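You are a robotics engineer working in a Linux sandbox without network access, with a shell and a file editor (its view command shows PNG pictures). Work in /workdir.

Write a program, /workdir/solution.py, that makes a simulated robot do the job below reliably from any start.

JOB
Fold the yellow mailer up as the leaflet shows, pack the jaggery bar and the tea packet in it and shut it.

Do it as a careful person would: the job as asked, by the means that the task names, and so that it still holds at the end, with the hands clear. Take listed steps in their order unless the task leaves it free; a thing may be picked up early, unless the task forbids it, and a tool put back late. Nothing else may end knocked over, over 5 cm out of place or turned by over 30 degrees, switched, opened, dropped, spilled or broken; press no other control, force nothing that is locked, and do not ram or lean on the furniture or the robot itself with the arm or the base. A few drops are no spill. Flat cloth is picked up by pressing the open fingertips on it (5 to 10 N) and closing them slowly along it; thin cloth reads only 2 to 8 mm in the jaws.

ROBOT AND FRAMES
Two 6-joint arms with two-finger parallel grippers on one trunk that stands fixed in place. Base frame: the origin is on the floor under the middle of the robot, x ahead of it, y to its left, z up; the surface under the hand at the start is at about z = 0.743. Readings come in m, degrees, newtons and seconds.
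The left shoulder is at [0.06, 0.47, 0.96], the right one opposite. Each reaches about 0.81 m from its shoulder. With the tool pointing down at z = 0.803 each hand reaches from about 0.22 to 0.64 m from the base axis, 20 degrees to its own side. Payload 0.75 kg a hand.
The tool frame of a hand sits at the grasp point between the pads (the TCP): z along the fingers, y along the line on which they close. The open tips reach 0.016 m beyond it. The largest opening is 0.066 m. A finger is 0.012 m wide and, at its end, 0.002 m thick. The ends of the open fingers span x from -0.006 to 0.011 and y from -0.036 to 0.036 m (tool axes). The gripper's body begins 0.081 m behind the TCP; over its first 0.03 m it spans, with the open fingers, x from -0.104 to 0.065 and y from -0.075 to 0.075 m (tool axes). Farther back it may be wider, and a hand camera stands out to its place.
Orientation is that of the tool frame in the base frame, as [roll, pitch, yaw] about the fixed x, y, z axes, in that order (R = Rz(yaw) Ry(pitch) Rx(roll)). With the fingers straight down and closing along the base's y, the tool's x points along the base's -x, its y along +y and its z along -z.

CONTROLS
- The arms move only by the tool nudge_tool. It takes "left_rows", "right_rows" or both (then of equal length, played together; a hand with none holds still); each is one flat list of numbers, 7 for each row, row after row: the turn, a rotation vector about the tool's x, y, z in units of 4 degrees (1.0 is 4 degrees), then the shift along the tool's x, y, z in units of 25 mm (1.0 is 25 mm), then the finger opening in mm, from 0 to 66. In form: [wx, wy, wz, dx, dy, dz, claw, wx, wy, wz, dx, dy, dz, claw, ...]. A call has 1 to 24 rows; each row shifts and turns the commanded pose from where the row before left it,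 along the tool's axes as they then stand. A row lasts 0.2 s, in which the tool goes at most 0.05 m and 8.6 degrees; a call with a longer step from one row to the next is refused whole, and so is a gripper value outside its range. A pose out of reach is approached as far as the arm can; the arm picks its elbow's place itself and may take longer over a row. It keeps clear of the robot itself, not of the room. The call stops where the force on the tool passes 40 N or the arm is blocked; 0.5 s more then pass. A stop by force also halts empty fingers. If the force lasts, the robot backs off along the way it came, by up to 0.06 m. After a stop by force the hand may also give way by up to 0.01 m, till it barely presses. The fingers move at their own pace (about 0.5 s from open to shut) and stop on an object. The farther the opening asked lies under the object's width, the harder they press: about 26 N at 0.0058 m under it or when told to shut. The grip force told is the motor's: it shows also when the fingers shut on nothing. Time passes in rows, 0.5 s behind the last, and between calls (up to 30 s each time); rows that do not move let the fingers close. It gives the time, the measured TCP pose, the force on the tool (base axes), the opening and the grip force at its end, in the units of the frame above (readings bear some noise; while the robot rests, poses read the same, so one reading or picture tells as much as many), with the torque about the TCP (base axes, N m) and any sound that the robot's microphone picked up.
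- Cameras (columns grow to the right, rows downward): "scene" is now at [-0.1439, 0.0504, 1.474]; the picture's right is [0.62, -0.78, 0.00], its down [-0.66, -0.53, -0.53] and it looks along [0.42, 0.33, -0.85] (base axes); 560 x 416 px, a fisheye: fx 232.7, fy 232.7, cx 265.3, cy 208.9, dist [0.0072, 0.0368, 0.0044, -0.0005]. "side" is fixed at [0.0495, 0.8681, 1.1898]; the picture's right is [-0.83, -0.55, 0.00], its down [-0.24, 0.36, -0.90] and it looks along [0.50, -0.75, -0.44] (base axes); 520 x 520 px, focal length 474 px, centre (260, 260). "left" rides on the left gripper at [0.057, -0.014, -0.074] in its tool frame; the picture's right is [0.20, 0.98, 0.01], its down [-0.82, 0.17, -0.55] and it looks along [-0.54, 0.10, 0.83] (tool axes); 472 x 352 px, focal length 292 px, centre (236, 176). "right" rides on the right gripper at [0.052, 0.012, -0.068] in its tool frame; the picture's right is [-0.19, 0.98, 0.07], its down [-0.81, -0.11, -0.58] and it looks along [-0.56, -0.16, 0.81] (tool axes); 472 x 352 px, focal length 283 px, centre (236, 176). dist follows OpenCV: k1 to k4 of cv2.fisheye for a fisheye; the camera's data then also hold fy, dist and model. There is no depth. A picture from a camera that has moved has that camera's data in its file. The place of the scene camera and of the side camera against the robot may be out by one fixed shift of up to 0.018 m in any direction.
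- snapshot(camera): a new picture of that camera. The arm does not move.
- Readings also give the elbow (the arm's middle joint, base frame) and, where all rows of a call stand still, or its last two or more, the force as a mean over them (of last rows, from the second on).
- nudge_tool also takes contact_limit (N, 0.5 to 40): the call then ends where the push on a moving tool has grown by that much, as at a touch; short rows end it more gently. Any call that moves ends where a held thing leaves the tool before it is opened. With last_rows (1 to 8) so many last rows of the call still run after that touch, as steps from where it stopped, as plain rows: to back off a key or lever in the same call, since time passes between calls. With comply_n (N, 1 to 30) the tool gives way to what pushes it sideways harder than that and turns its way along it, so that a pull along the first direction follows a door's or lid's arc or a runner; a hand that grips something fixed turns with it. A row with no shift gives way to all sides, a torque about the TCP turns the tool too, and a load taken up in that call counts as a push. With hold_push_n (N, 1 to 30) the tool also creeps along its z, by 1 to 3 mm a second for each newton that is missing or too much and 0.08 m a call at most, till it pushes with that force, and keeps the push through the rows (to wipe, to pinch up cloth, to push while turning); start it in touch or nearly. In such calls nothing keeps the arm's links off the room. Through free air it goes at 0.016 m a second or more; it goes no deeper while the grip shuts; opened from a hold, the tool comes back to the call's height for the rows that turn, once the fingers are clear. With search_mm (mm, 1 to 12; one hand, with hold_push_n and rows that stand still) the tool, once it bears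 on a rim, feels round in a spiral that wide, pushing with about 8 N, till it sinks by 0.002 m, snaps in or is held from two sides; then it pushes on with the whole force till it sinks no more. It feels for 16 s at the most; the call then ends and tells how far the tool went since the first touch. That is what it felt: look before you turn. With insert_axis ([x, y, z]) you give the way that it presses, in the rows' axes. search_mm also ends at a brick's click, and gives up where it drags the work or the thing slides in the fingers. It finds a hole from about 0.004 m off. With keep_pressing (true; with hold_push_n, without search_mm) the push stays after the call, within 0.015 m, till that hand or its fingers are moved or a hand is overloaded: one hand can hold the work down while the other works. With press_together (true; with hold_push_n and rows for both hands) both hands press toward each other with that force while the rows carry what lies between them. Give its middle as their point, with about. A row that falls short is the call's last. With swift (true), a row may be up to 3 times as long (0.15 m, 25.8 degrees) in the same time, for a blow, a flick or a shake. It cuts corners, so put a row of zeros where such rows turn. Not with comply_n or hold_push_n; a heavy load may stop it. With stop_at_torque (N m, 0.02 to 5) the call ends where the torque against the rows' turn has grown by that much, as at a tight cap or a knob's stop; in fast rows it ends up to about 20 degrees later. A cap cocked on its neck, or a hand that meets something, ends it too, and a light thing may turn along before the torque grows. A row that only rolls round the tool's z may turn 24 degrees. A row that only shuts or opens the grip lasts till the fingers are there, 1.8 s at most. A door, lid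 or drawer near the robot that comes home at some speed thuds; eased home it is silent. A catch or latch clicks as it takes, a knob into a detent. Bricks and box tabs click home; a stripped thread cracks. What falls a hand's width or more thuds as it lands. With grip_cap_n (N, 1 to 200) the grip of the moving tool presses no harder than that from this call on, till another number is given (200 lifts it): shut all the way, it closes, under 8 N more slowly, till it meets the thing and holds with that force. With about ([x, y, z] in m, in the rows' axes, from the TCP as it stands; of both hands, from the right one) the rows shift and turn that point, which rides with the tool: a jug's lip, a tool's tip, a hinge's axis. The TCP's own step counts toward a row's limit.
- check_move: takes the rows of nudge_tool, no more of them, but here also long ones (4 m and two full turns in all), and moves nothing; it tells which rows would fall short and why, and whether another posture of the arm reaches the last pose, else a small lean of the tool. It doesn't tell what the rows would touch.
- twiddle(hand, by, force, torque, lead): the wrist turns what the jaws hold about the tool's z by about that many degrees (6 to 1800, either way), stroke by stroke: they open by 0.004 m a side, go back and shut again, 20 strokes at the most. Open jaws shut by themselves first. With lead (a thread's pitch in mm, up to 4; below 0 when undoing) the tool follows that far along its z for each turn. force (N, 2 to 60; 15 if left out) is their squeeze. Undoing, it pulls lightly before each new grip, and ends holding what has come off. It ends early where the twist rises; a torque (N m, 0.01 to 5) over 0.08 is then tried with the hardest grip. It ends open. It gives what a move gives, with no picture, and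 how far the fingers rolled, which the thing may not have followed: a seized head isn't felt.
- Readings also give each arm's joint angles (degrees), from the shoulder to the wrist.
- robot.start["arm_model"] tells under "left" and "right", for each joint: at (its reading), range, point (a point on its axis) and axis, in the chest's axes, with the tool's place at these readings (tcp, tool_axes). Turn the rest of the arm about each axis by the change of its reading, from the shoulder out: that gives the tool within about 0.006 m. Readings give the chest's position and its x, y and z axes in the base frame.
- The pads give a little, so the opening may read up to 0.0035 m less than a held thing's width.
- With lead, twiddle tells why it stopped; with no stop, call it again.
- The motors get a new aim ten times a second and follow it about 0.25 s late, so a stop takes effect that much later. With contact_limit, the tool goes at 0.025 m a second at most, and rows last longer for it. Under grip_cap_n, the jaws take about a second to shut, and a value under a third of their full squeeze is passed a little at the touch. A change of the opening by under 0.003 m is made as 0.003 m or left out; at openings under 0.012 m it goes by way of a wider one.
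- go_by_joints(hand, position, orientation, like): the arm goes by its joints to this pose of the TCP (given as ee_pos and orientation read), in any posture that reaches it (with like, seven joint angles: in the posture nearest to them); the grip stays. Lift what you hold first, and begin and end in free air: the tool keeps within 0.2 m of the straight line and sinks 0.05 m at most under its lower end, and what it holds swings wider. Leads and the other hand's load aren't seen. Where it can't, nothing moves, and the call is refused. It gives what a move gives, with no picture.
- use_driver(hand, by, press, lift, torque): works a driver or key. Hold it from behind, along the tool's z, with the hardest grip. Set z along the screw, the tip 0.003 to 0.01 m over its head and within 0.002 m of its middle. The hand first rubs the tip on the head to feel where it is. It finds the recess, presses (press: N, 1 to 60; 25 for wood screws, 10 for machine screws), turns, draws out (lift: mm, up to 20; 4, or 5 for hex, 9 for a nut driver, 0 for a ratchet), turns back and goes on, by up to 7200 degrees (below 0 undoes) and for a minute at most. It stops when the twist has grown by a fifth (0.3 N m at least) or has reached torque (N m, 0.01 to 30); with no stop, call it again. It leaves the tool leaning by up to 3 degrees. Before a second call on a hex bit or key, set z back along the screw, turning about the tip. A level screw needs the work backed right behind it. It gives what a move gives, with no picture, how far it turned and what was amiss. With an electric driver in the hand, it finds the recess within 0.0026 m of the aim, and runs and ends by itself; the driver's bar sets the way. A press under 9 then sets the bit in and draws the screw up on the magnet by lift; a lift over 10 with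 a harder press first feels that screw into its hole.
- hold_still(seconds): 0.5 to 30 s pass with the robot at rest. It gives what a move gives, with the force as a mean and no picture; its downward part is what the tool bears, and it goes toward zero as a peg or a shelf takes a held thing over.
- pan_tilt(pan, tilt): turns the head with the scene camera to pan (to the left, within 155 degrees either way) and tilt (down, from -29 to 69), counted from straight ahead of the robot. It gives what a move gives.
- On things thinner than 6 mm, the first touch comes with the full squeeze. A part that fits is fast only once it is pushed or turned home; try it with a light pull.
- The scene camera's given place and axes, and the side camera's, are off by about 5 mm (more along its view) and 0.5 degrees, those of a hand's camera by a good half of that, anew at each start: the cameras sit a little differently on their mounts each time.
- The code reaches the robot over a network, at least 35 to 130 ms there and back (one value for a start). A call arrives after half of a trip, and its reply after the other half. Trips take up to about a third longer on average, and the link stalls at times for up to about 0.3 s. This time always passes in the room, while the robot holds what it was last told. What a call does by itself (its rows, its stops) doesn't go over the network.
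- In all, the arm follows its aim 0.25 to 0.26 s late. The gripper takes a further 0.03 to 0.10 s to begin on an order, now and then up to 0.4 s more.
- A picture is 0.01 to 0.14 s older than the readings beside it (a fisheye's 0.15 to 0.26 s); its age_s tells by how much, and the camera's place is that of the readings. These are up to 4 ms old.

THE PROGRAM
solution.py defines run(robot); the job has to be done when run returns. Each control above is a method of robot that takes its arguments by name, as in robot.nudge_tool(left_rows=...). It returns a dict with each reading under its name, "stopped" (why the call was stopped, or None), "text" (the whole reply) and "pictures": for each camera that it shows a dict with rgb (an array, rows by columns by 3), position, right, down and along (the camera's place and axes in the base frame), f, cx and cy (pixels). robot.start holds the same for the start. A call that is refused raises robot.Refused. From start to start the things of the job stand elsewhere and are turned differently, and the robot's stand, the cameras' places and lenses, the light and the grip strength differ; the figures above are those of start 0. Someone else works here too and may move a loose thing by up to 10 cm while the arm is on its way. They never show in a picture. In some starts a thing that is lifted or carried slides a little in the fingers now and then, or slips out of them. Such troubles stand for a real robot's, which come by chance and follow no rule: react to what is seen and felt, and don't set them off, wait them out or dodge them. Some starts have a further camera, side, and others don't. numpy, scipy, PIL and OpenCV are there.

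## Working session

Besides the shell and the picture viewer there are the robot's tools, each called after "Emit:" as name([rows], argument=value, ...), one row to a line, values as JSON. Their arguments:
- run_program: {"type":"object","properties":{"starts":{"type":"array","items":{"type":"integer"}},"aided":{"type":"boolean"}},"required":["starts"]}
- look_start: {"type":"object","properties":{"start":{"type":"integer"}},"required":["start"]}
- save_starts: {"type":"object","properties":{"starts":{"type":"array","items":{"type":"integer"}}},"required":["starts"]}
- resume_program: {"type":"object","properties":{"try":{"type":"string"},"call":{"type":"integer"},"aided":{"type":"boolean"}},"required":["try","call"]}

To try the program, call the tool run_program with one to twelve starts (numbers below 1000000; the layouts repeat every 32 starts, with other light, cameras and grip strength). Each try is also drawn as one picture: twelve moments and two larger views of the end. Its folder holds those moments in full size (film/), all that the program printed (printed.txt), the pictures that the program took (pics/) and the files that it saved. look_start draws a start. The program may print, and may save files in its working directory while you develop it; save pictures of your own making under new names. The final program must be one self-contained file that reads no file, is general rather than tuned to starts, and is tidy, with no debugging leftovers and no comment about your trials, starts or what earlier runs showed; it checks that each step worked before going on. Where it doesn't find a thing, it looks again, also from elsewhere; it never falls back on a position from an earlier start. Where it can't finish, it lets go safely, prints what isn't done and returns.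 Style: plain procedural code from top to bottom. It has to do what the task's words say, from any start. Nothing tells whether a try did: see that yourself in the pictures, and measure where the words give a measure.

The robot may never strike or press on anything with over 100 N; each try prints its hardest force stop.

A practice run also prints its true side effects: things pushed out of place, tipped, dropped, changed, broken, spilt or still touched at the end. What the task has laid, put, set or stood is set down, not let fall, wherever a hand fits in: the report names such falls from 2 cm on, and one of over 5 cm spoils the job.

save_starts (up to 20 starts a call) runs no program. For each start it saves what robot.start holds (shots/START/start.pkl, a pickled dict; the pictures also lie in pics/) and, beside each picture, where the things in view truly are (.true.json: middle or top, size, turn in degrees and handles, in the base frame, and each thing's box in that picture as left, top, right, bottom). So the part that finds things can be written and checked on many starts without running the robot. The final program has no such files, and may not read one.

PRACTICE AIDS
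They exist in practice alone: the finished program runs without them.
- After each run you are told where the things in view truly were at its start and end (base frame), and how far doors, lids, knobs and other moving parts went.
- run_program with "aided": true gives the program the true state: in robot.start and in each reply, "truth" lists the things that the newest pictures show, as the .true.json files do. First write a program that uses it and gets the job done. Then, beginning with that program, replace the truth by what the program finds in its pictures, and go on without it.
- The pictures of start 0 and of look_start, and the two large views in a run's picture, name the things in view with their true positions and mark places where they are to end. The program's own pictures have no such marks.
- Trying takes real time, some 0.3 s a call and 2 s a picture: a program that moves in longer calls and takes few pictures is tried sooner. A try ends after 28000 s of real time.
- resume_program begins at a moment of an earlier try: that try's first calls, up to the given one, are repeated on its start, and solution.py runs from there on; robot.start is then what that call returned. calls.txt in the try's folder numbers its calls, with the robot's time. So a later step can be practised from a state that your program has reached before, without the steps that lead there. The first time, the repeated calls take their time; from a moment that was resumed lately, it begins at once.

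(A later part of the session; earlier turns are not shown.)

```bash
cd /workdir; cat src/a_kin.py src/b_move.py src/c_model.py
```

```text
from itertools import product

import cv2
import numpy as np
from scipy.ndimage import map_coordinates
from scipy.optimize import least_squares
from scipy.spatial import cKDTree
from scipy.spatial.transform import Rotation

# Lengths are in millimetres. The work frame is the base frame lifted so that the table top is z = 0.
# A hand's pose is that of the point between the ends of its fingers.

HANDS = ("left", "right")
SIDE = {"left": 1, "right": -1}
OTHER = {"left": "right", "right": "left"}
UP = np.array([0.0, 0, 1])
UPPER_ARM = np.array([59.55, 0.0, 300.0])
FOREARM = 300.0
TCP_TO_TIP = 16.0
WRIST_TO_TIP = 199.7 + TCP_TO_TIP
JOINT_RANGE = np.radians([[-175, 175], [-104, 70], [20, 178], [-175, 175], [-105, 126], [-175, 175]])
LINK_TO_TOOL = np.array([[0.0, 0, 1], [0, 1, 0], [-1, 0, 0]])


class Trouble(Exception):
    """A step of the job could not be done."""


def check(condition, complaint):
    if not condition:
        raise Trouble(complaint)


# ---------------------------------------------------------------- geometry

def rot_about(axis, angle):
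    i, j = (axis + 1) % 3, (axis + 2) % 3
    R = np.zeros(np.shape(angle) + (3, 3))
    R[..., axis, axis] = 1
    R[..., i, i] = R[..., j, j] = np.cos(angle)
    R[..., j, i], R[..., i, j] = np.sin(angle), -np.sin(angle)
    return R


def rot_x(angle):
    return rot_about(0, angle)


def rot_y(angle):
    return rot_about(1, angle)


def rot_z(angle):
    return rot_about(2, angle)


def cos_sin(degrees):
    return np.cos(np.radians(degrees)), np.sin(np.radians(degrees))


def unit(v):
    v = np.asarray(v, float)
    return v / (np.linalg.norm(v, axis=-1, keepdims=True) + 1e-12)


def frame(p=(0, 0, 0), R=np.eye(3)):
    T = np.zeros(np.shape(p)[:-1] + (4, 4))
    T[..., :3, :3], T[..., :3, 3], T[..., 3, 3] = R, p, 1
    return T


def inverse(T):
    return frame(-T[:3, :3].T @ T[:3, 3], T[:3, :3].T)


def apply(T, points):
    return np.asarray(points, float) @ T[:3, :3].T + T[:3, 3]


def turn(rotvec):
    return cv2.Rodrigues(np.asarray(rotvec, float))[0]


def turn_of(R):
    return Rotation.from_matrix(R).as_rotvec()


def small_move(x):
    """The frame of a shift (mm) and a rotation vector (degrees)."""
    return frame(x[:3], turn(np.radians(x[3:6])))


def flat_frame(x, y, heading):
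    return frame((x, y, 0), rot_z(np.radians(heading)))


def heading_of(T):
    return np.degrees(np.arctan2(T[1, 0], T[0, 0]))


def blend(A, B, t):
    R = A[:3, :3] @ turn(turn_of(A[:3, :3].T @ B[:3, :3]) * t)
    return frame(A[:3, 3] * (1 - t) + B[:3, 3] * t, R)


def attitude(towards, tilt, roll):
    """Tool axes: the fingers lean `tilt` from straight down, pointing `towards` that heading.
    With no roll the jaws close level and the hand camera is on the side that they lean from."""
    down = np.diag([-1.0, 1, -1])
    return rot_z(np.radians(towards)) @ rot_y(-np.radians(tilt)) @ rot_z(np.radians(roll)) @ down


# ---------------------------------------------------------------- arm model

def shoulder(hand):
    return np.array([60.2, SIDE[hand] * 470 - 0.1, 960.0])


def chain(hand, q):
    """The tip's pose in the base frame, with each joint's axis and a point on it. Also for many postures at once."""
    s = -SIDE[hand]
    R1 = rot_z(s * q[..., 0])
    R2 = R1 @ rot_y(q[..., 1])
    R3 = R2 @ rot_y(q[..., 2] - np.pi / 2)
    R4 = R3 @ rot_x(s * q[..., 3])
    R5 = R4 @ rot_y(q[..., 4])
    elbow = shoulder(hand) + R2 @ UPPER_ARM
    wrist = elbow + R3[..., 0] * FOREARM
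    root = np.broadcast_to(shoulder(hand), wrist.shape)
    tip = frame(wrist + R5[..., 0] * WRIST_TO_TIP, R5 @ rot_x(s * q[..., 5]) @ LINK_TO_TOOL)
    axes = np.stack([s * R1[..., 2], R1[..., 1], R1[..., 1], s * R3[..., 0], R4[..., 1], s * R5[..., 0]], -2)
    return tip, axes, np.stack([root, root, elbow, wrist, wrist, wrist], -2)


def solve_arm(hand, T):
    """The two postures, wrist bent down and up, for tip poses in the base frame. Too far gives an elbow below 0."""
    s = -SIDE[hand]
    w = T[..., :3, 3] - T[..., :3, 2] * WRIST_TO_TIP - shoulder(hand)
    a, b, far = np.linalg.norm(UPPER_ARM), FOREARM, np.linalg.norm(w, axis=-1)
    d = np.clip(far, 10, a + b - 0.01)
    waist, r = np.arctan2(w[..., 1], w[..., 0]), np.hypot(w[..., 0], w[..., 1])
    lift = (np.arctan2(r, w[..., 2]) - np.arccos((a * a + d * d - b * b) / (2 * a * d))
            - np.arctan2(UPPER_ARM[0], UPPER_ARM[2]))
    pitch = np.arctan2(-w[..., 2], r) + np.arccos((b * b + d * d - a * a) / (2 * b * d))
    elbow = np.where(far > d, -(far - d) / 200, pitch - lift + np.pi / 2)
    M = np.swapaxes(rot_z(waist) @ rot_y(pitch), -1, -2) @ T[..., :3, :3] @ LINK_TO_TOOL.T
    return np.array([np.stack([s * waist, lift, elbow, s * np.arctan2(f * M[..., 1, 0], -f * M[..., 2, 0]),
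                               f * np.arccos(np.clip(M[..., 0, 0], -1, 1)),
                               s * np.arctan2(f * M[..., 0, 1], f * M[..., 0, 2])], -1) for f in (1, -1)])


def nearest(postures, near):
    return min(postures, key=lambda q: np.abs(q - near).sum())


def joint_margin(q):
    return np.degrees(min((q - JOINT_RANGE[:, 0]).min(), (JOINT_RANGE[:, 1] - q).min()))


# ---------------------------------------------------------------- moving

STICTION = np.radians([0.13, 1.05, 0.38, 0.15, 0.2, 0.15])
SAG = np.radians([0, 2.9, 0.9, 6.0, 3.3, 0]) / 1000
STIFFNESS = np.array([150.0, 265, 227, 78, 37, 10]) * 1000

state = {}
arms = {}


def call(name, **arguments):
    try:
        reply = getattr(state["robot"], name)(**arguments)
    except state["robot"].Refused as refusal:
        for hand in HANDS:
            forget_aim(hand)
        raise Trouble(str(refusal))
    if "left_ee_pos" in reply:
        state["reading"] = reply
    state["clicks"] += sum(line.count("click") for line in reply["text"].splitlines() if "heard" in line)
    return reply


def read_pose(hand):
    r = state["reading"]
    R = Rotation.from_euler("xyz", r[hand + "_orientation"], degrees=True).as_matrix()
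    return frame(np.array(r[hand + "_ee_pos"]) * 1000 + R[:, 2] * TCP_TO_TIP, R)


def read_joints(hand):
    coarse = np.radians(np.delete(state["reading"][hand + "_joint angles"], 2))
    fine = nearest(solve_arm(hand, read_pose(hand)), coarse)
    return coarse if np.abs(fine - coarse).max() > np.radians(0.5) else fine


def pose_at(hand, q):
    return arms[hand]["base"] @ chain(hand, q + arms[hand]["offsets"])[0]


def postures_for(hand, T):
    return solve_arm(hand, inverse(arms[hand]["base"]) @ T) - arms[hand]["offsets"]


def joints_for(hand, T, near):
    return nearest(postures_for(hand, T), near)


def pose(hand):
    return pose_at(hand, read_joints(hand))


def force(hand):
    r = state["reading"]
    return np.array(r.get(hand + "_mean force", r[hand + "_ft_force"]))


def droop(hand, q):
    tip, axes, points = chain(hand, q)
    weight_at = tip[:3, 3] - tip[:3, 2] * 126
    return SAG * np.einsum("ij,ij->i", np.cross(weight_at - points, [0, 0, -1]), axes)


def forget_aim(hand):
    arm, q = arms[hand], read_joints(hand)
    arm.update(q=q, goal=pose_at(hand, q), aim=chain(hand, q - droop(hand, q))[0], lead=np.zeros(6),
               push=np.zeros(3))


def rows_for(hand, steps):
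    """Rows that lead through (joints, opening, push) steps, aiming ahead by what friction and load hold back."""
    arm, rows = arms[hand], []
    before = arm["q"] if arm["push"].any() else read_joints(hand)
    for q, opening, push in steps:
        moving = np.abs(q - before) > np.radians(0.06)
        arm["lead"] = np.where(moving, np.sign(q - before) * STICTION, arm["lead"])
        before = np.where(moving, q, before)
        tip, axes, points = chain(hand, q)
        strain = np.cross(axes, tip[:3, 3] - points) @ push / STIFFNESS
        aim = chain(hand, q + arm["lead"] - droop(hand, q) + strain)[0]
        step = inverse(arm["aim"]) @ aim
        excess = max(np.linalg.norm(step[:3, 3]) / 46, np.degrees(np.linalg.norm(turn_of(step[:3, :3]))) / 8.4, 1)
        step = blend(np.eye(4), step, 1 / excess)
        arm.update(aim=arm["aim"] @ step, q=q, opening=opening, push=np.asarray(push, float))
        step = frame((0, 0, TCP_TO_TIP)) @ step @ frame((0, 0, -TCP_TO_TIP))
        rows += [*np.degrees(turn_of(step[:3, :3])) / 4, *step[:3, 3] / 25, np.clip(opening, 0, 66)]
    arm["goal"] = pose_at(hand, arm["q"])
    return [float(v) for v in rows]


def learn_aim(hand, gain):
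    """What a free move fell short by is taken as an error in where the command was believed to be."""
    arm = arms[hand]
    miss = inverse(arm["goal"]) @ pose(hand)
    if np.linalg.norm(miss[:3, 3]) < 25:
        arm["aim"] = arm["aim"] @ blend(np.eye(4), miss, gain)


def play(tracks, free=False, **options):
    """Run the hands' steps together."""
    count = max(len(steps) for steps in tracks.values())
    tracks = {hand: steps + steps[-1:] * (count - len(steps)) for hand, steps in tracks.items()}
    for first in range(0, count, 24):
        rows = {hand + "_rows": rows_for(hand, steps[first:first + 24]) for hand, steps in tracks.items()}
        reply = call("nudge_tool", **rows, **options)
        if reply["stopped"] or "out of reach" in reply["text"]:
            for hand in HANDS if reply["stopped"] else tracks:
                forget_aim(hand)
            raise Trouble(reply["stopped"] or "a pose was out of reach")
    for hand in tracks:
        arm = arms[hand]
        arm["q"] = joints_for(hand, arm["goal"], read_joints(hand))
        if free:
            learn_aim(hand, 0.5)


def row_counts(hand, way, speed):
    poses = [arms[hand]["goal"]] + [point[0] for point in way]
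    moves = [inverse(A) @ B for A, B in zip(poses, poses[1:])]
    return [int(max(np.linalg.norm(M[:3, 3]) / (speed * 0.2), np.degrees(np.linalg.norm(turn_of(M[:3, :3]))) / 5)) + 1
            for M in moves]


def line_steps(hand, way, counts):
    """Steps along straight lines through waypoints (pose, opening[, push])."""
    arm = arms[hand]
    T, q, opening, push = arm["goal"], arm["q"], arm["opening"], arm["push"]
    steps = []
    for point, count in zip(way, counts):
        goal, new_opening = point[:2]
        new_push = np.asarray(point[2], float) if len(point) > 2 else np.zeros(3)
        for t in np.arange(1, count + 1) / count:
            q = joints_for(hand, blend(T, goal, t), q)
            check(joint_margin(q) > 0, "a pose is out of the %s arm's reach" % hand)
            steps.append((q, opening + (new_opening - opening) * t, push + (new_push - push) * t))
        T, opening, push = goal, new_opening, new_push
    return steps


def joint_steps(hand, postures, opening):
    q, steps = arms[hand]["q"], []
    for goal in postures:
        marks = [chain(hand, q + (goal - q) * t)[0] for t in np.linspace(0, 1, 9)]
        moves = [inverse(A) @ B for A, B in zip(marks, marks[1:])]
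        count = int(8 * max(max(np.linalg.norm(M[:3, 3]) / 30, np.degrees(np.linalg.norm(turn_of(M[:3, :3]))) / 6.5)
                            for M in moves)) + 1
        count = max(count, int(np.degrees(np.abs(goal - q).max()) / 9) + 1)
        steps += [(q + (goal - q) * i / count, opening, np.zeros(3)) for i in range(1, count + 1)]
        q = goal
    return steps


def move_together(ways, speed=100, **options):
    counts = np.max([row_counts(hand, way, speed) for hand, way in ways.items()], axis=0)
    play({hand: line_steps(hand, way, counts) for hand, way in ways.items()}, **options)


def move(hand, way, speed=100, **options):
    move_together({hand: way}, speed, **options)


def settle(hand, within=0.8):
    """Repeat the aim in free air till the tip is there."""
    arm = arms[hand]
    for _ in range(4):
        if np.linalg.norm(pose(hand)[:3, 3] - arm["goal"][:3, 3]) < within:
            break
        play({hand: [(arm["q"], arm["opening"], np.zeros(3))]}, free=True)


# ---------------------------------------------------------------- the mailer

# The mailer's own frame: x from the front wall towards the lid, y to the left, origin under the floor's middle.
CARD = 3.0
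HALF_DEPTH, HALF_WIDTH, WALL = 59.0, 93.3, 65.0
EAR_CREASE, TOP_CREASE, INNER_CREASE, WING_CREASE = 90.0, 158.3, 165.1, 82.0
LID_CREASE, TUCK_CREASE = 124.2, 238.3


def mirrored(half):
    return half + [(x, -y) for x, y in half[::-1]]


def build_panels():
    """name -> (parent, point on the crease, axis of the fold, outline), all on the flat blank."""
    panels = {
        "floor": (None, (0, 0), (1, 0), mirrored([(-59, 93.3), (59, 93.3)])),
        "front": ("floor", (-59, 0), (0, 1), mirrored([(-123.3, 90), (-59, 90)])),
        "back": ("floor", (59, 0), (0, -1), mirrored([(59, 90), (LID_CREASE, 90)])),
        "lid": ("back", (LID_CREASE, 0), (0, -1), mirrored([(LID_CREASE, 82), (TUCK_CREASE, 82)])),
        "tuck": ("lid", (TUCK_CREASE, 0), (0, -1), mirrored(
            [(TUCK_CREASE, 78.4), (277, 78.4), (284.3, 76.8), (290.3, 73.2), (295.7, 67.2), (298.6, 57)])),
    }
    ear = [(61.3, 90), (61.3, 141), (65, 144.7), (105.3, 144.7), (119, 120), (121.3, 90)]
    wing = [(126, 82), (127.5, 92), (131, 99.5), (138.3, 110), (148.5, 120.2), (164.7, 132.2), (175.5, 138.7),
            (212.8, 138.7), (233, 82)]
    for side, s in SIDE.items():
        for name, parent, crease, outline in (
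                ("outer", "floor", HALF_WIDTH, [(-59.7, 93.3), (-59.7, 158.7), (59.7, 158.7), (59.7, 93.3)]),
                ("top", side + " outer", TOP_CREASE, [(-55.5, 158.3), (-55.5, 165.1), (55.5, 165.1), (55.5, 158.3)]),
                ("inner", side + " top", INNER_CREASE,
                 [(-55.3, 165.1), (-52.8, 228.3), (52.8, 228.3), (55.3, 165.1)]),
                ("front ear", "front", EAR_CREASE, [(-x, y) for x, y in ear]),
                ("back ear", "back", EAR_CREASE, ear),
                ("wing", "lid", WING_CREASE, wing)):
            panels[side + " " + name] = (parent, (0, s * crease), (s, 0), [(x, s * y) for x, y in outline])
    return {name: (parent, np.array([*point, CARD / 2]), np.array([*axis, 0.0]),
                   np.c_[outline, np.full(len(outline), CARD / 2)])
            for name, (parent, point, axis, outline) in panels.items()}


PANELS = build_panels()


def panel_frames(box, folds):
    """Where each panel of the flat blank has got to, for fold angles in degrees."""
    frames = {None: box}
    for name, (parent, point, axis, _) in PANELS.items():
        R = turn(axis * np.radians(folds.get(name, 0)))
        frames[name] = frames[parent] @ frame(point - R @ point, R)
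    del frames[None]
    return frames


def build_rims():
    """Points along the rim of each panel, with their outward directions. The notch and the tabs are left out."""
    rims = {}
    for name, (_, _, _, outline) in PANELS.items():
        points, outwards = [], []
        for a, b in zip(outline, np.roll(outline, -1, axis=0)):
            count, across = int(np.linalg.norm(b - a) / 5), unit(np.cross(b - a, UP))
            for t in (np.arange(count) + 0.5) / max(count, 1):
                p = a + (b - a) * t
                if not (p[0] < -120 and abs(p[1]) < 15) and not (abs(p[1]) > 227 and 16 < abs(p[0]) < 45):
                    points.append(p)
                    outwards.append(across * np.sign(across @ (p - outline.mean(axis=0))))
        rims[name] = np.array(points), np.array(outwards)
    return rims


RIMS = build_rims()
RIM_PANELS = np.concatenate([[i] * len(points) for i, (points, _) in enumerate(RIMS.values())])
RIM_POINTS, RIM_OUTWARDS = (np.vstack(part) for part in zip(*RIMS.values()))
```

```bash
cd /workdir; cat src/d_plan.py src/f_ops.py
```

```text
# ---------------------------------------------------------------- keeping clear

FINGER_BALLS = np.array([[3, 1, -3, 4], [1.5, 4, -15, 8], [0, 7, -30, 12], [-3, 11, -47, 16], [-3, 15, -70, 22]])
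BODY_BALLS = np.array([[-10, y, -108, 25] for y in (-56, -28, 0, 28, 56)]
                      + [[53, 0, -98, 22], [-88, 0, -135, 32], [-50, 0, -145, 28]]
                      + [[0, 0, z, 36] for z in (-150, -185, -220)])
PLATFORM_EDGE, PLATFORM_TOP = 165.0, 90.0
ENOUGH_ROOM = 8


def build_sheets():
    grid = np.mgrid[-124:300:7, -231:232:7].reshape(2, -1).T.astype(float)
    sheets = {}
    for name, (_, _, _, outline) in PANELS.items():
        inside = [p for p in grid if cv2.pointPolygonTest(outline[:, :2].astype(np.float32), tuple(p), False) > 0]
        sheets[name] = np.vstack([RIMS[name][0]] + [(*p, CARD / 2) for p in inside])
    return sheets


SHEETS = build_sheets()


def mailer_points(box, folds):
    return np.vstack([apply(T, SHEETS[name]) for name, T in panel_frames(box, folds).items()])


def arm_balls(hand, postures, opening):
    """Centres (posture by ball) and radii of balls that cover the hand and the forearm."""
    tip, _, joints = chain(hand, np.atleast_2d(postures) + arms[hand]["offsets"])
    finger = FINGER_BALLS + [0, opening / 2, 0, 0]
    balls = np.vstack([finger, finger * [1, -1, 1, 1], BODY_BALLS])
    on_hand = balls[:, :3] @ np.swapaxes(tip[:, :3, :3], 1, 2) + tip[:, None, :3, 3]
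    on_forearm = np.linspace(joints[:, 3], joints[:, 2], 7, axis=1)[:, 1:]
    return apply(arms[hand]["base"], np.concatenate([on_hand, on_forearm], 1)), np.r_[balls[:, 3], [32] * 6]


def platform_gap(centres, radii):
    """The gap to the robot's platform and to the columns on it that bear the arms."""
    platform = np.linalg.norm(np.maximum(centres[..., [0, 2]] - [PLATFORM_EDGE, PLATFORM_TOP], 0), axis=-1)
    column = np.linalg.norm(np.maximum(np.abs(centres) - [60, 470, 220], [-np.inf, -np.inf, 0]), axis=-1) - 60
    return (np.minimum(platform, column) - radii).min()


def plan_path(hand, goal, opening):
    """Postures that lead to `goal` clear of the mailer, the other arm, the robot and the things on the table."""
    things = cKDTree(np.vstack([mailer_points(state["box"], state["folds"]), state["things"].data]))
    other = OTHER[hand]
    other_centres, other_radii = arm_balls(other, arms[other]["q"], arms[other]["opening"])

    def gaps(postures):
        centres, radii = arm_balls(hand, postures, max(opening, arms[hand]["opening"]))
        apart = np.linalg.norm(centres[:, :, None] - other_centres, axis=-1) - radii[:, None] - other_radii
        return np.minimum([(things.query(centres, distance_upper_bound=60)[0] - radii).min() - 18, apart.min() - 30,
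                           (centres[..., 2] - radii).min() - 20, platform_gap(centres, radii) - 30], 0)

    def ways_out(q):
        T = pose_at(hand, q)
        home = unit((shoulder(hand) - T[:3, 3]) * [1, 1, 0])
        shifts = [-60 * T[:3, 2], -140 * T[:3, 2], 70 * UP, 150 * UP, 100 * home + 50 * UP, 130 * home + 150 * UP,
                  (0, 130 * SIDE[hand], 60), 100 * home + (290 - T[2, 3]) * UP]
        return [p for p in (joints_for(hand, frame(shift) @ T, q) for shift in shifts) if joint_margin(p) > 2]

    start = arms[hand]["q"]
    outs, ins = ways_out(start), ways_out(goal)
    nodes = [start, goal, *outs, *ins]
    allowed = [gaps(start) - 2, gaps(goal) - 2]
    checked = {}

    def intrusion(a, b):
        if (a, b) not in checked:
            count = int(np.degrees(np.abs(nodes[b] - nodes[a]) @ [1, 1, 1, 0.3, 0.4, 0.2]) / 3) + 2
            limit = np.min([np.zeros(4)] + [allowed[i] for i in (a, b) if i < 2], axis=0)
            checked[a, b] = max((limit - gaps(np.linspace(nodes[a], nodes[b], count))).max(), 0)
        return checked[a, b]

    firsts = [[]] + [[2 + i] for i in range(len(outs))]
    lasts = [[]] + [[2 + len(outs) + i] for i in range(len(ins))]
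    paths = sorted(([0, *a, *b, 1] for a in firsts for b in lasts),
                   key=lambda path: sum(np.linalg.norm(nodes[b] - nodes[a]) for a, b in zip(path, path[1:])))
    clear = next((path for path in paths if not any(intrusion(a, b) for a, b in zip(path, path[1:]))), None)
    best = clear or min(paths, key=lambda path: sum(intrusion(a, b) for a, b in zip(path, path[1:])))
    if not clear: say('  no clear path', hand, [round(intrusion(a, b)) for a, b in zip(best, best[1:])]) #D
    return [nodes[i] for i in best[1:]]


def densely(poses):
    dense = poses[:1]
    for A, B in zip(poses, poses[1:]):
        count = int(np.linalg.norm(A[:3, :3] - B[:3, :3]) / 0.25 + np.linalg.norm(A[:3, 3] - B[:3, 3]) / 60) + 1
        dense += [blend(A, B, i / count) for i in range(1, count)] + [B]
    return np.array(dense)


def follow(hand, poses):
    """The postures in which the arm follows closely spaced poses best, and their margin in degrees."""
    options = [(q, min(joint_margin(q), (50 - np.degrees(np.abs(np.diff(q, axis=0)).max(initial=0))) / 2))
               for q in postures_for(hand, poses)]
    return max(options, key=lambda option: min(option[1], 10))


def go_to_posture(hand, goal, opening):
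    for _ in range(3):
        play({hand: joint_steps(hand, plan_path(hand, goal, opening), opening)}, free=True)
        if np.abs(read_joints(hand) - goal).max() < np.radians(60):
            return
        say('  wrong branch', hand, np.degrees(read_joints(hand)), np.degrees(goal)) #D
    raise Trouble("the %s arm does not get into its posture" % hand)


def travel(hand, poses, opening):
    """Go through free air to the first of the poses, ready for the rest of them."""
    postures, margin = follow(hand, densely(poses))
    if margin < 0:
        raise Trouble("a pose is out of the %s arm's reach" % hand)
    go_to_posture(hand, postures[0], opening)


def park(hand):
    spot = frame((330, SIDE[hand] * 480, 170), attitude(0, 0, 0))
    if np.linalg.norm((pose(hand) - spot)[:3, 3]) > 40:
        travel(hand, [spot], 66)


def on_table(points):
    """How far points lie inside the table's edges."""
    return (state["edges"][:, 2] - points[:, :2] @ state["edges"][:, :2].T).min(initial=100)


def things_gap(centres, radii):
    return (state["things"].query(centres, distance_upper_bound=120)[0] - radii).min()


def mailer_room(box, card):
    points = apply(box, card)
    return min(things_gap(points, 12), platform_gap(points, 10), on_table(apply(box, PANELS["floor"][3])) + 5)


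def arm_room(hand, poses, opening):
    postures, margin = follow(hand, poses)
    if margin < 0:
        return margin - 30
    centres, radii = arm_balls(hand, postures, opening)
    tips = poses[:, :3, 3]
    return min(margin, platform_gap(centres, radii) - 22, things_gap(centres, radii) - 5, on_table(tips[tips[:, 2] < 10]) - 30)


def find_place(tasks, near, folds=None):
    """The place for the mailer nearest to `near` at which the hands can follow their ways: (hand, way) pairs."""
    card = mailer_points(np.eye(4), {**state["folds"], **(folds or {})})[::5]
    tasks = [(hand, densely([point[0] for point in way]), max(point[1] for point in way)) for hand, way in tasks]
    best, most = None, -30
    shifts = np.mgrid[-120:121:15, -180:181:15, -42:43:7].reshape(3, -1).T
    for shift in shifts[np.argsort(np.linalg.norm(shifts * [1, 1, 2.5], axis=1))]:
        box = flat_frame(*(shift + near))
        room = mailer_room(box, card)
        for hand, poses, opening in tasks:
            if room > most:
                room = min(room, arm_room(hand, box @ poses, opening))
        if room > most:
            best, most = box, room
        if most >= ENOUGH_ROOM:
            break
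    if best is None:
        raise Trouble("there is no room to work on the mailer")
    say('  place', best[:2, 3].round(), round(heading_of(best)), 'room', round(most)) #D
    return best


def routes_to(goal):
    """Routes for the mailer to the goal, the most direct first, each after the room that it leaves."""
    start, card = state["box"], mailer_points(np.eye(4), state["folds"])[::5]
    change = heading_of(inverse(start) @ goal)
    changes = [change, change - 360 * np.sign(change)] if abs(change) > 120 else [change]
    offsets = sorted(np.mgrid[-80:121:40, -80:161:40].reshape(2, -1).T, key=np.linalg.norm)
    for offset, change in product(offsets, changes):
        boxes = [flat_frame(*(start * (1 - t) + goal * t)[:2, 3] + offset * min(1, 4 * t, 4 - 4 * t),
                            heading_of(start) + change * t * t * (3 - 2 * t)) for t in np.arange(13) / 12]
        rooms = np.array([mailer_room(box, card) for box in boxes])
        lacking = np.linspace(*np.maximum(ENOUGH_ROOM + 2 - rooms[[0, -1]], 0), len(rooms))
        yield (rooms + lacking).min(), boxes


def roomy(options):
    """The first of the (room, choice) options that has room enough, or else the one with the most."""
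    best = (-np.inf, None)
    for option in options:
        best = max(best, option, key=lambda pair: pair[0])
        if best[0] >= ENOUGH_ROOM:
            break
    if best[0] < 8: say('  tight', round(best[0])) #D
    return best[1]
# ---------------------------------------------------------------- handling the mailer

# A way is a list of waypoints (pose, opening[, push]) in the mailer's frame.
PAD_MIDDLE = 3.1
FRONT, BACK = (-1, 0), (1, 0)


def axes(pointing, closing):
    z = unit(pointing)
    x = unit(np.cross(closing, z))
    return np.column_stack([x, np.cross(z, x), z])


def at(point, R, y=0.0):
    """The pose that puts the fingers' end, or the place y along the jaws' line, at a point."""
    return frame(np.asarray(point, float) - R @ [PAD_MIDDLE, y, 0], R)


def raised(T, height):
    return frame((0, 0, height)) @ T


def backed(T, distance):
    return T @ frame((0, 0, -distance))


def swing(crease, outward, radius, angle, lift=0.0):
    """A point of a panel that is folded up by `angle`; `lift` counts from its middle towards its inner face."""
    c, s = cos_sin(angle)
    return np.array([*crease, CARD / 2]) + np.array([*outward, 0]) * (radius * c - lift * s) + UP * (radius * s + lift * c)


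def inward(outward, angle):
    return swing((0, 0), outward, 0, angle, 1) - UP * CARD / 2


def width(hand):
    return state["reading"][hand + "_width"] * 1000


def is_at(place, within=10):
    off = inverse(place) @ state["box"]
    return np.linalg.norm(off[:2, 3]) < within and abs(heading_of(off)) < 0.4 * within


def approach(hand, way):
    """Go to the start of a way, and make sure that the mailer still lies there."""
    for _ in range(3):
        box = state["box"]
        travel(hand, [box @ point[0] for point in way], way[0][1])
        look()
        if is_at(box):
            return
    raise Trouble("the mailer does not stay put")


def placed(way):
    box = state["box"]
    return [(box @ T, opening, *(box[:3, :3] @ p for p in push)) for T, opening, *push in way]


def work(hand, way, speed=100, **options):
    move(hand, placed(way), speed, **options)


def grip(hand, opening, cap=200, push=(0, 0, 0)):
    arms[hand]["opening"] = opening
    move(hand, [(arms[hand]["goal"], opening, push)], grip_cap_n=cap)


def withdraw(hand, distance=90, height=30):
    T, opening = arms[hand]["goal"], arms[hand]["opening"]
    move(hand, [(raised(T, height / 2), opening), (backed(raised(T, height), distance), opening)], free=True)


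def let_go(hand, distance=60, opening=24):
    grip(hand, opening)
    withdraw(hand, distance, 10)


def pin_way(point, R, press):
    T = raised(at(point, R), 5 * abs(R[2, 0]))
    return [(raised(T, 30), 66), (raised(T, 6), 66), (T, 66), (T, 66, -press * UP)]


def pin(hand, way):
    """Hold the mailer down with the ends of the open fingers."""
    approach(hand, way)
    work(hand, way[1:2], free=True)
    settle(hand, 2)
    work(hand, way[2:], 20)


def poke_at(hand, point):
    """The shut fingers' end on a point, leaning out from the shoulder as far as reach asks."""
    x, y = (point - shoulder(hand))[:2]
    return at(point, attitude(np.degrees(np.arctan2(y, x)), np.interp(np.hypot(x, y), (480, 700), (0, 33)), 0))


def drag_options(place):
    spots = [(10, 150), (30, 60)] + [(150, 60)] * (state["folds"]["back"] < 5)
    for room, boxes in routes_to(place):
        for spot in spots:
            ways = {hand: np.array([poke_at(hand, apply(box, (*point, CARD + 1))) for box in boxes])
                    for hand, point in (("left", spot), ("right", (0, -200)))}
            yield min(room, *(arm_room(hand, poses, 0) for hand, poses in ways.items())), ways


def slide_to(place):
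    """Drag the blank over the table under one finger end of each hand."""
    for _ in range(6):
        if is_at(place):
            return
        start, ways = state["box"], roomy(drag_options(place))
        for hand, poses in ways.items():
            travel(hand, [raised(poses[0], 25), *poses], 0)
        look()
        if is_at(start):
            move_together({hand: [(raised(poses[0], 5), 0)] for hand, poses in ways.items()}, free=True)
            move_together({hand: [(poses[0], 0, -6 * UP)] + [(B, 0, 4 * unit((B - A)[:3, 3]) - 6 * UP)
                                                             for A, B in zip(poses, poses[1:])]
                           for hand, poses in ways.items()}, 30)
            st('dragged', 'left', 'right') #D
            move_together({hand: [(poses[-1], 0), (raised(poses[-1], 30), 0)] for hand, poses in ways.items()}, free=True)
            state["box"] = place
            look()
            say('  slid', ints((inverse(place) @ state['box'])[:2, 3]), round(heading_of(inverse(place) @ state['box']))) #D
    check(is_at(place, 20), "the blank does not slide")


def pry_way(crease, outward, depth, angle, flip, press):
    """One finger bears down at a flat panel's crease, the other squeezes its edge and swings it up."""
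    outward = np.array([*outward, 0.0])
    edge = np.array([*crease, 0]) + outward * depth

    def swung(a):
        c, s = cos_sin(a)
        return axes(outward * s - UP * c, flip * (outward * c + UP * s))

    def on_toe(gap, height):
        return at(edge + outward * gap + UP * height, swung(-7), flip * 33)

    def on_heel(a):
        return at(edge - outward * 68 + UP * CARD, swung(a), -flip * 33)

    return ([(on_toe(3.5, height), 66) for height in (35, 5, 1)] + [(on_toe(-2, 0), 66, -3 * outward - 2 * UP)]
            + [(on_heel(-2.5), 66, -push * UP) for push in (6, press)]
            + [(on_heel(a), 0, -press * UP) for a in [*range(-2, 6), *np.linspace(6, angle, 12)]])


def pry(way, cap):
    approach("left", way)
    work("left", way[1:2], free=True)
    settle("left")
    work("left", way[2:4], 8)
    shift = frame((inverse(state["box"]) @ pose("left") - way[3][0])[:3, 3])
    way = [(shift @ T, *rest) for T, *rest in way]
    work("left", way[4:5])
    work("left", way[5:6])
    grip("left", 0, cap, way[5][2])
    work("left", way[6:])
    st(f'pried w{width("left"):.1f} {shift[:3, 3]}', 'left') #D
    opening = 66 if width("left") > 48 else 0
    grip("left", opening, push=-6 * UP)
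    T = arms["left"]["goal"]
    move("left", [(T, opening), (backed(T, 12), opening), (raised(backed(T, 20), 60), opening)], free=True)


def hold_way(side, lean, y, start=None):
    """The jaws go round the front wall, leaning in its plane towards that side, and stand it upright."""
    s, (c, n) = SIDE[side], cos_sin(lean)

    def on_wall(angle, radius):
        pointing = -c * (swing((0, 0), FRONT, 1, angle) - UP * CARD / 2) - [0, s * n, 0]
        return at(swing((-HALF_DEPTH, y), FRONT, radius, angle), axes(pointing, -s * inward(FRONT, angle)))

    start = start or state["folds"]["front"]
    return [(on_wall(start, 90), 34), (on_wall(start, 36), 34)] + [(on_wall(a, 36), 0) for a in np.linspace(start, 91, 4)]


def hold_front(hand, way):
    approach(hand, way)
    work(hand, way[:1], free=True)
    settle(hand, 2)
    work(hand, way[1:2], 60, free=True)
    grip(hand, 0)
    check(1 < width(hand) < 8, "the jaws missed the front wall")
    work(hand, way[2:])
    state["folds"]["front"] = 90
    st(f'held w{width(hand):.1f}', hand) #D


def carry_options(place, spots):
    for room, boxes in routes_to(place):
        for way in (hold_way(side, 0, y) for side, y in spots):
            route = [inverse(state["box"]) @ box @ way[-1][0] for box in boxes]
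            way += [(raised(T, 8), 0) for T in route] + [(route[-1], 0)]
            yield min(room, arm_room("left", densely([point[0] for point in placed(way)]), 34)), way


def carry(place, spots):
    """The left hand takes the front wall at one of these spots, and sets the mailer down at the place."""
    hold_front("left", roomy(carry_options(place, spots)))
    state["box"] = place


def bring_to(place):
    for _ in range(3):
        if is_at(place, 12):
            return
        carry(place, [("left", 25), ("right", -25)])
        let_go("left", 80)
        look()
    check(is_at(place, 25), "the mailer slips in the fingers")
```

```bash
cd /workdir; cat src/e_see.py
```

```text
# ---------------------------------------------------------------- pictures

TABLE_GUESS = frame((0, 0, -741))
PIXEL, FAR = 3.0, 1e4

# What is not known of the cameras and arms: a camera's shift and turn; for a hand also six joint offsets and
# the shift and turn of the arm's foot. These are the sizes to be expected.
HAND_SPREAD = np.array([3, 3, 6, 0.3, 0.3, 0.3] + [1.2, 0.8, 0.8, 3, 2.5, 3] + [4, 4, 9, 0.5, 0.5, 0.5])
SPREADS = {"scene": np.array([12, 12, 14, 0.5, 0.5, 0.5]), "left": HAND_SPREAD, "right": HAND_SPREAD}


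def stated_place(picture):
    u, _, vt = np.linalg.svd(np.column_stack([picture["right"], picture["down"], picture["along"]]))
    return frame(np.array(picture["position"]) * 1000, u @ vt)


def from_above(picture):
    """The head's picture as a plain camera at the same place would take it, looking straight down."""
    placed = stated_place(picture)
    x, y, height = apply(TABLE_GUESS, placed[:3, 3])
    lens = height / PIXEL, np.array([720 - y, 1000 - x]) / PIXEL
    R = np.array([[0.0, -1, 0], [-1, 0, 0], [0, 0, -1]])
    seen = rays(lens, pixel_grid((300, 450))) @ R.T @ placed[:3, :3]
    angle = np.arccos(seen[..., 2])
    if picture.get("model") == "fisheye":
        radius = angle * np.polyval([*picture["dist"][::-1], 1], angle ** 2)
    else:
        radius = np.tan(np.minimum(angle, 1.4))
    focal = [picture["f"], picture.get("fy", picture["f"])]
    source = unit(seen[..., :2]) * radius[..., None] * focal + [picture["cx"], picture["cy"]]
    rgb = cv2.remap(np.float32(picture["rgb"]), np.float32(source), None, cv2.INTER_CUBIC)
    return np.maximum(rgb, 0), lens, frame((x, y, height), R)


def pixel_grid(shape, step=1):
    return np.mgrid[:shape[0]:step, :shape[1]:step][::-1].transpose(1, 2, 0) + (step - 1) / 2


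def rays(lens, pixels):
    return unit(np.concatenate([(pixels - lens[1]) / lens[0], np.ones(pixels.shape[:-1] + (1,))], -1))


def project(lens, T, points):
    seen = (points - T[:3, 3]) @ T[:3, :3]
    return lens[1] + lens[0] * seen[..., :2] / np.maximum(seen[..., 2:], 0.05 * np.linalg.norm(seen, axis=-1)[..., None])


def on_plane(lens, T, pixels, height=0.0):
    along = rays(lens, pixels) @ T[:3, :3].T
    return T[:3, 3] + along * (height - T[2, 3]) / np.minimum(along[..., 2:], -0.02)


def sample(image, pixels):
    return map_coordinates(image, [pixels[..., 1], pixels[..., 0]], order=1, mode="nearest")


def arm_with(hand, errors):
    foot = frame(shoulder(hand))
    return dict(base=TABLE_GUESS @ foot @ small_move(errors[12:]) @ inverse(foot), offsets=np.radians(errors[6:12]))


def place_of(view, errors=None):
    camera = view["camera"]
    errors = state["errors"][camera] if errors is None else errors
    if camera == "scene":
        return view["placed"] @ small_move(errors)
    arm = arm_with(camera, errors)
    tip = arm["base"] @ chain(camera, view["joints"][camera] + arm["offsets"])[0]
    return tip @ arms[camera]["mount"] @ small_move(errors)


def make_view(camera, picture):
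    """A picture as a plain camera takes it, and the arms as they stand in it."""
    if camera == "scene":
        rgb, lens, placed = from_above(picture)
    else:
        rgb, placed = np.float32(picture["rgb"]), None
        lens = picture["f"], np.array([picture["cx"], picture["cy"]]) - 0.5
    return dict(camera=camera, lens=lens, placed=placed, shape=rgb.shape[:2], rgb=cv2.GaussianBlur(rgb, (0, 0), 0.8) + 4,
                joints={hand: read_joints(hand) for hand in HANDS}, openings={hand: width(hand) for hand in HANDS})


def learn_colours(views):
    """The table's tint in one camera's views, and how far the mailer's yellow lies from it."""
    colours = []
    for view in views:
        spots = on_plane(view["lens"], place_of(view), pixel_grid(view["shape"]))
        colours.append(view["rgb"][(np.abs(spots[..., :2] - [450, 100]) < [190, 450]).all(axis=-1) & (robot_depth(view) == FAR)])
    tints = np.log(np.vstack(colours))
    tints -= tints[:, 1:2]
    table = np.median(tints[tints[:, 0] < np.percentile(tints[:, 0], 12) + 0.1], axis=0)
    yellowness = (tints - table) @ [0.5, 0, -1]
    strength = np.clip(np.median(np.r_[yellowness[yellowness > 0.45], 1]), 0.7, 1.2)
    state["colours"][views[0]["camera"]] = np.exp(table), strength


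def add_colours(view):
    table, strength = state["colours"][view["camera"]]
    red, green, blue = np.moveaxis(view["rgb"] / table, -1, 0)
    warm, cold = np.log(red / green), np.log(blue / green)
    view.update(warm=warm, cold=cold, glow=(red + green) / 2 - blue,
                yellow=np.clip((warm / 2 - cold) / strength * 4 - 1.2, 0, 1) * np.clip(warm / 0.1, 0, 1))
    return view


def take(camera):
    view = make_view(camera, call("snapshot", camera=camera)["pictures"][camera])
    return add_colours(view) if camera in state["colours"] else view


def robot_depth(view, margin=3):
    """For each pixel, how far off it may meet one of the arms or the robot's platform."""
    T, shape = place_of(view), view["shape"]
    along = rays(view["lens"], pixel_grid(shape, 4)) @ T[:3, :3].T
    level = on_plane(view["lens"], T, pixel_grid(shape, 4), min(PLATFORM_TOP, T[2, 3] / 2))
    depth = np.where(level[..., 0] < PLATFORM_EDGE + 20, 0, FAR)
    for hand in HANDS:
        centres, radii = arm_balls(hand, view["joints"][hand], view["openings"][hand])
        for centre, radius in zip(centres[0] - T[:3, 3], radii):
            distance = np.linalg.norm(centre)
            radius += distance / 100 + (0 if hand == view["camera"] else margin)
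            if distance > radius + 12:
                hit = along @ centre > np.sqrt(distance ** 2 - radius ** 2)
                depth[hit] = np.minimum(depth[hit], distance - radius)
    return cv2.resize(depth, None, fx=4, fy=4, interpolation=cv2.INTER_NEAREST)[:shape[0], :shape[1]]


# ---------------------------------------------------------------- finding the mailer

def facing_frames(frames, T):
    """The panels' frames, moved to the face that the camera at T sees."""
    frames = np.array(list(frames.values()))
    normals = frames[:, :3, 2]
    above = np.einsum("ij,ij->i", T[:3, 3] - frames[:, :3, 3], normals) > CARD / 2
    frames[:, :3, 3] += normals * np.where(above, CARD / 2, -CARD / 2)[:, None]
    return frames


def silhouette(view, T, frames):
    mask = np.zeros(view["shape"], np.uint8)
    for F, (_, _, _, outline) in zip(facing_frames(frames, T), PANELS.values()):
        cv2.fillConvexPoly(mask, np.int32(project(view["lens"], T, apply(F, outline)) * 16), 1, shift=4)
    return mask


def rim_at(frames, T, chosen, out=0.0):
    F = facing_frames(frames, T)[RIM_PANELS[chosen]]
    return np.einsum("nij,nj->ni", F[:, :3, :3], (RIM_POINTS + out)[chosen]) + F[:, :3, 3]


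def find_edges(view, T, frames, reach):
    """Where the yellow ends, within `reach` of each rim point that should lie on the mailer's outline."""
    lens, everything = view["lens"], np.arange(len(RIM_POINTS))
    points = rim_at(frames, T, everything)
    pixels, distance = project(lens, T, points), np.linalg.norm(points - T[:3, 3], axis=1)
    along, out = (project(lens, T, rim_at(frames, T, everything, step)) - pixels
                  for step in (np.cross(RIM_OUTWARDS, UP), RIM_OUTWARDS))
    normals = unit(along[:, ::-1] * [1, -1])
    normals *= np.sign((normals * out).sum(axis=1))[:, None]
    mask = cv2.morphologyEx(silhouette(view, T, frames), cv2.MORPH_CLOSE, np.ones((3, 3))).astype(float)
    size = np.array(mask.shape[::-1])
    free = np.max([sample(mask, pixels + normals * k) for k in (2.5, 4, 6)], axis=0) < 0.3
    chosen = everything[free & ((pixels > 4) & (pixels < size - 5)).all(axis=1) & ((points - T[:3, 3]) @ T[:3, 2] > 50)]
    pixels, normals, scale = pixels[chosen], normals[chosen], distance[chosen] / lens[0]

    span = np.clip(reach / scale, 2.5, 45)
    steps = np.arange(-span.max(initial=3), span.max(initial=3) + 0.1, 0.5)
    window = np.arange(-3, 3.1, 0.5)
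    lines = pixels[:, None] + normals[:, None] * np.r_[steps[0] + window[:6], steps, steps[-1] + window[7:]][:, None]
    profile = np.lib.stride_tricks.sliding_window_view(sample(view["yellow"], lines), len(window), axis=1)
    fall = profile @ -window / window[7:].sum() * (np.abs(steps) <= span[:, None])
    best = (fall - 0.3 * np.abs(steps) / span[:, None]).argmax(axis=1)
    found = pixels + normals * steps[best, None]
    for _ in range(2):
        glow = sample(view["glow"], found[:, None] + normals[:, None] * window[:, None])
        level = np.clip((glow - glow[:, -1:]) / np.maximum(glow[:, :1] - glow[:, -1:], 1), 0, 1)
        found = found + normals * (level.mean(axis=1, keepdims=True) - 0.5) * 6.5
    good = ((sample(view["yellow"], found - 3 * normals) > 0.7) & (sample(view["yellow"], found + 4 * normals) < 0.3)
            & (sample(view["robot"], found + normals) > distance[chosen]) & ((found > 3) & (found < size - 4)).all(axis=1))
    expected = (sample(view["robot"], pixels) > distance[chosen]).sum()
    return dict(chosen=chosen[good], found=found[good], normals=normals[good] * scale[good, None], expected=expected)


def fit(views, spreads, reaches, noise=6.0):
    """Adjust the box's place, folds and cameras named in `spreads` till the outline lies on the pictures' edges.
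    Returns for each view the share of the outline that fits, and its length."""
    now = {"box": np.array([*state["box"][:2, 3], heading_of(state["box"])]), **state["errors"],
           **{name: np.array([angle]) for name, angle in state["folds"].items()}}
    owners = [name for name in spreads for _ in now[name]]
    sigma = np.concatenate([np.broadcast_to(spreads[name], now[name].shape) for name in spreads])
    x = np.concatenate([now[name] for name in spreads])
    expected = np.where([name in SPREADS for name in owners], 0, x)

    def model(x):
        values = {**now, **dict(zip(spreads, np.split(x, np.cumsum([len(now[name]) for name in spreads]))))}
        return values, panel_frames(flat_frame(*values["box"]), {name: values[name][0] for name in PANELS})

    def misses(view, edge, values, frames):
        T = place_of(view, values[view["camera"]])
        off = project(view["lens"], T, rim_at(frames, T, edge["chosen"])) - edge["found"]
        return (off * edge["normals"]).sum(axis=1)

    for view in views:
        view["robot"] = robot_depth(view)
    for reach in reaches:
        values, frames = model(x)
        edges = [find_edges(view, place_of(view, values[view["camera"]]), frames, reach) for view in views]
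        base = [misses(view, edge, values, frames) for view, edge in zip(views, edges)]
        columns = []
        for owner, step in zip(owners, np.eye(len(x)) * 0.01):
            moved = model(x + step)
            columns.append(np.concatenate([b * 0 if owner in SPREADS and owner != view["camera"] else
                                           misses(view, edge, *moved) - b for view, edge, b in zip(views, edges, base)]))
        J, r, change = np.array(columns).T * 100, np.concatenate(base), np.zeros(len(x))
        for scale in np.geomspace(reach, reach / 5, 6):
            weights = 1 / (1 + ((r + J @ change) / scale) ** 2) / noise ** 2
            change = -np.linalg.solve(J.T * weights @ J + np.diag(sigma ** -2.0),
                                      J.T @ (weights * r) + (x - expected) / sigma ** 2)
        x = x + change
    values, frames = model(x)
    state["box"] = flat_frame(*values["box"])
    state["folds"] = {name: float(values[name][0]) for name in PANELS}
    state["errors"] = {name: values[name] for name in SPREADS}
    for hand in HANDS:
        arms[hand].update(arm_with(hand, values[hand]))
        arms[hand]["goal"] = pose_at(hand, arms[hand]["q"])
    for view, edge in zip(views, edges): view['edge'] = edge; view['res'] = misses(view, edge, values, frames) #D
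    counts = [(np.abs(misses(view, edge, values, frames)) < 3).sum() for view, edge in zip(views, edges)]
    return np.array([(count / max(edge["expected"], 1), 5 * count) for count, edge in zip(counts, edges)])


def evidence(view):
    """1 where the picture is yellow, -1 where it is not, 0 where the robot may hide it."""
    return np.float32(np.where(view["yellow"] > 0.5, 1, np.where(robot_depth(view) < FAR, 0, -1)))


def search_box(view, turns):
    """Slide and turn the mailer's outline over the view from above to where it covers the yellow best."""
    T, votes, found = place_of(view), cv2.copyMakeBorder(evidence(view), *[40] * 4, cv2.BORDER_CONSTANT), []
    for angle in turns:
        box = state["box"] @ flat_frame(0, 0, angle)
        mask = silhouette(view, T, panel_frames(box, state["folds"]))
        x, y, w, h = cv2.boundingRect(mask)
        _, score, _, corner = cv2.minMaxLoc(cv2.matchTemplate(votes, np.float32(mask[y:y + h, x:x + w]), cv2.TM_CCORR))
        before, after = on_plane(view["lens"], T, np.array([(x, y), np.subtract(corner, 40)]))
        found.append((score, frame(after - before) @ box))
    state["box"] = max(found, key=lambda option: option[0])[1]


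def search_folds(views, choices):
    """Try each named fold at its angles, and keep those at which the mailer covers the yellow best."""
    sights = [(view, place_of(view), evidence(view)) for view in views]

    def cover(folds):
        frames = panel_frames(state["box"], folds)
        return sum(votes[silhouette(view, T, frames) > 0].sum()
                   * (np.linalg.norm((T - state["box"])[:3, 3]) / view["lens"][0]) ** 2 for view, T, votes in sights)

    for name, angles in choices.items():
        folds = state["folds"] = dict(state["folds"])
        folds[name] = float(max([folds[name], *angles], key=lambda a: cover({**folds, name: a}) - 3 * abs(a - folds[name])))


def look(choices=None):
    """Find the mailer anew from above, and the folds named in `choices`, starting from the best of their angles."""
    view, before, results = take("scene"), {"box": state["box"], "folds": state["folds"]}, []
    loose = choices or {}
    for turns in ((), range(-30, 31, 5), range(-180, 180, 6)):
        state.update(before)
        if turns:
            search_box(view, turns)
        search_folds([view], loose)
        share, length = fit([view], {"box": [15, 15, 5], **dict.fromkeys(loose, 8)}, [20, 14, 8, 5], 3)[0]
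        results.append((length - 60 * len(results), share, {name: state[name] for name in before}))
        if share > 0.7:
            break
    length, share, best = max(results, key=lambda result: result[0])
    state.update(best if length > 200 and share > 0.3 else before)
    looked(share, length, loose) #D
    if state["box"] is before["box"]:
        raise Trouble("the mailer is not seen")
    return view


# ---------------------------------------------------------------- finding the other things

PACKETS = ("jaggery bar", "tea packet")
PACKET_FOOT, PACKET_TOP = 4.0, 24.0


def shaped(mask, operation, size):
    return cv2.morphologyEx(np.uint8(mask), operation, cv2.getStructuringElement(cv2.MORPH_ELLIPSE, (size, size))) > 0


def outlines(mask):
    return [c[:, 0] for c in cv2.findContours(np.uint8(mask), cv2.RETR_EXTERNAL, cv2.CHAIN_APPROX_NONE)[0]]


def filled(shape, outline):
    return cv2.fillPoly(np.zeros(shape, np.uint8), [np.int32(outline)], 1) > 0


def mailer_mask(view):
    return silhouette(view, place_of(view), panel_frames(state["box"], state["folds"])) > 0


def packet_colour(view, name):
    warm, cold = view["warm"], view["cold"]
    return (warm + cold < -0.22) & (warm < -0.04) if name == "tea packet" else (warm - cold / 2 > 0.5) & (warm > 0.33)


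def packet_points(packet, count=2):
    """Points through a packet, which is given as x, y, heading, length and width."""
    grid = np.mgrid[-0.5:0.5:count * 1j, -0.5:0.5:count * 1j, PACKET_FOOT:PACKET_TOP:2j].reshape(3, -1).T
    return apply(flat_frame(*packet[:3]), grid * [*packet[3:], 1])


def find_packet(view, name):
    """The patch of the packet's colour that is most like a flat block of its size within the right arm's reach."""
    T, lens, found = place_of(view), view["lens"], []
    directions = np.array(cos_sin(np.arange(0, 360, 10)))
    mask = packet_colour(view, name) & ~shaped(mailer_mask(view), cv2.MORPH_DILATE, 7)
    for outline in outlines(shaped(shaped(mask, cv2.MORPH_CLOSE, 9), cv2.MORPH_OPEN, 3)):
        spots = on_plane(lens, T, outline, PACKET_TOP - 5)
        (x, y), sides, heading = cv2.minAreaRect(np.float32(spots[:, :2]))
        if not (75 < max(sides) < 145 and 35 < min(sides) < 85) or np.hypot(*([x, y] - shoulder("right")[:2])) > 700:
            continue
        scale, reach = np.linalg.norm(spots[0] - T[:3, 3]) / lens[0], (outline @ directions).max(axis=0)

        def misses(p):
            core = packet_points(p - [0, 0, 0, 6 * scale, 6 * scale])
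            return np.r_[(project(lens, T, core) @ directions).max(axis=0) + 3 - reach, (p[3] - 2 * p[4]) / scale] * scale

        best = least_squares(misses, [x, y, heading + 90 * (sides[1] > sides[0]), 102, 51], loss="soft_l1")
        found.append(((np.std(best.fun) + max(abs(best.x[3] - 104) - 13, 0) / 2) / (1.5 + scale), best.x))
    misfit, packet = min(found, key=lambda option: option[0], default=(np.inf, None))
    state['misfit'] = misfit #D
    return packet if misfit < 1 else None


def map_table(view):
    """The table's edges, and points on the things that stand on it besides the mailer."""
    shape = view["shape"]
    spots = on_plane(view["lens"], place_of(view), pixel_grid(shape))
    tint = np.hypot(*(cv2.GaussianBlur(np.float32(c), (0, 0), 1.2) for c in (view["warm"], 0.7 * view["cold"])))
    bare = shaped(tint < 0.11, cv2.MORPH_OPEN, 7)
    mailer = shaped(mailer_mask(view), cv2.MORPH_DILATE, 15)
    patches = [outline for outline in outlines(bare) if cv2.contourArea(outline) > 600]
    corners = cv2.approxPolyDP(cv2.convexHull(np.vstack(patches)), 1.5, True)[:, 0]
    rim = spots[corners[:, 1], corners[:, 0], :2]
    outwards = unit((np.roll(rim, -1, axis=0) - rim)[:, ::-1] * [1, -1])
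    outwards *= np.sign(outwards[0] @ (rim[0] - rim.mean(axis=0)))
    state["edges"] = np.c_[outwards, (outwards * rim).sum(axis=1)]

    taken = shaped(filled(shape, corners) & ~bare & ~mailer & (robot_depth(view, 12) == FAR), cv2.MORPH_OPEN, 9)
    packets = [packet for packet in state["packets"].values() if packet is not None]
    tops = np.full(shape, 60.0)
    for packet in packets:
        tops[np.linalg.norm(spots[..., :2] - packet[:2], axis=-1) < 105] = 14
    for outline in outlines(taken & (tops > 14)):
        if max(cv2.minAreaRect(outline)[1]) * PIXEL > 310:
            tops[filled(shape, outline)] = 250
    slope = 10 + 3 * PIXEL * cv2.distanceTransform(np.uint8(taken), cv2.DIST_L2, 3)
    spots[..., 2] = np.minimum(tops, slope)
    state["things"] = cKDTree(np.vstack([spots[::3, ::3][taken[::3, ::3]], *(packet_points(p, 8) for p in packets), -FAR * UP]))
```

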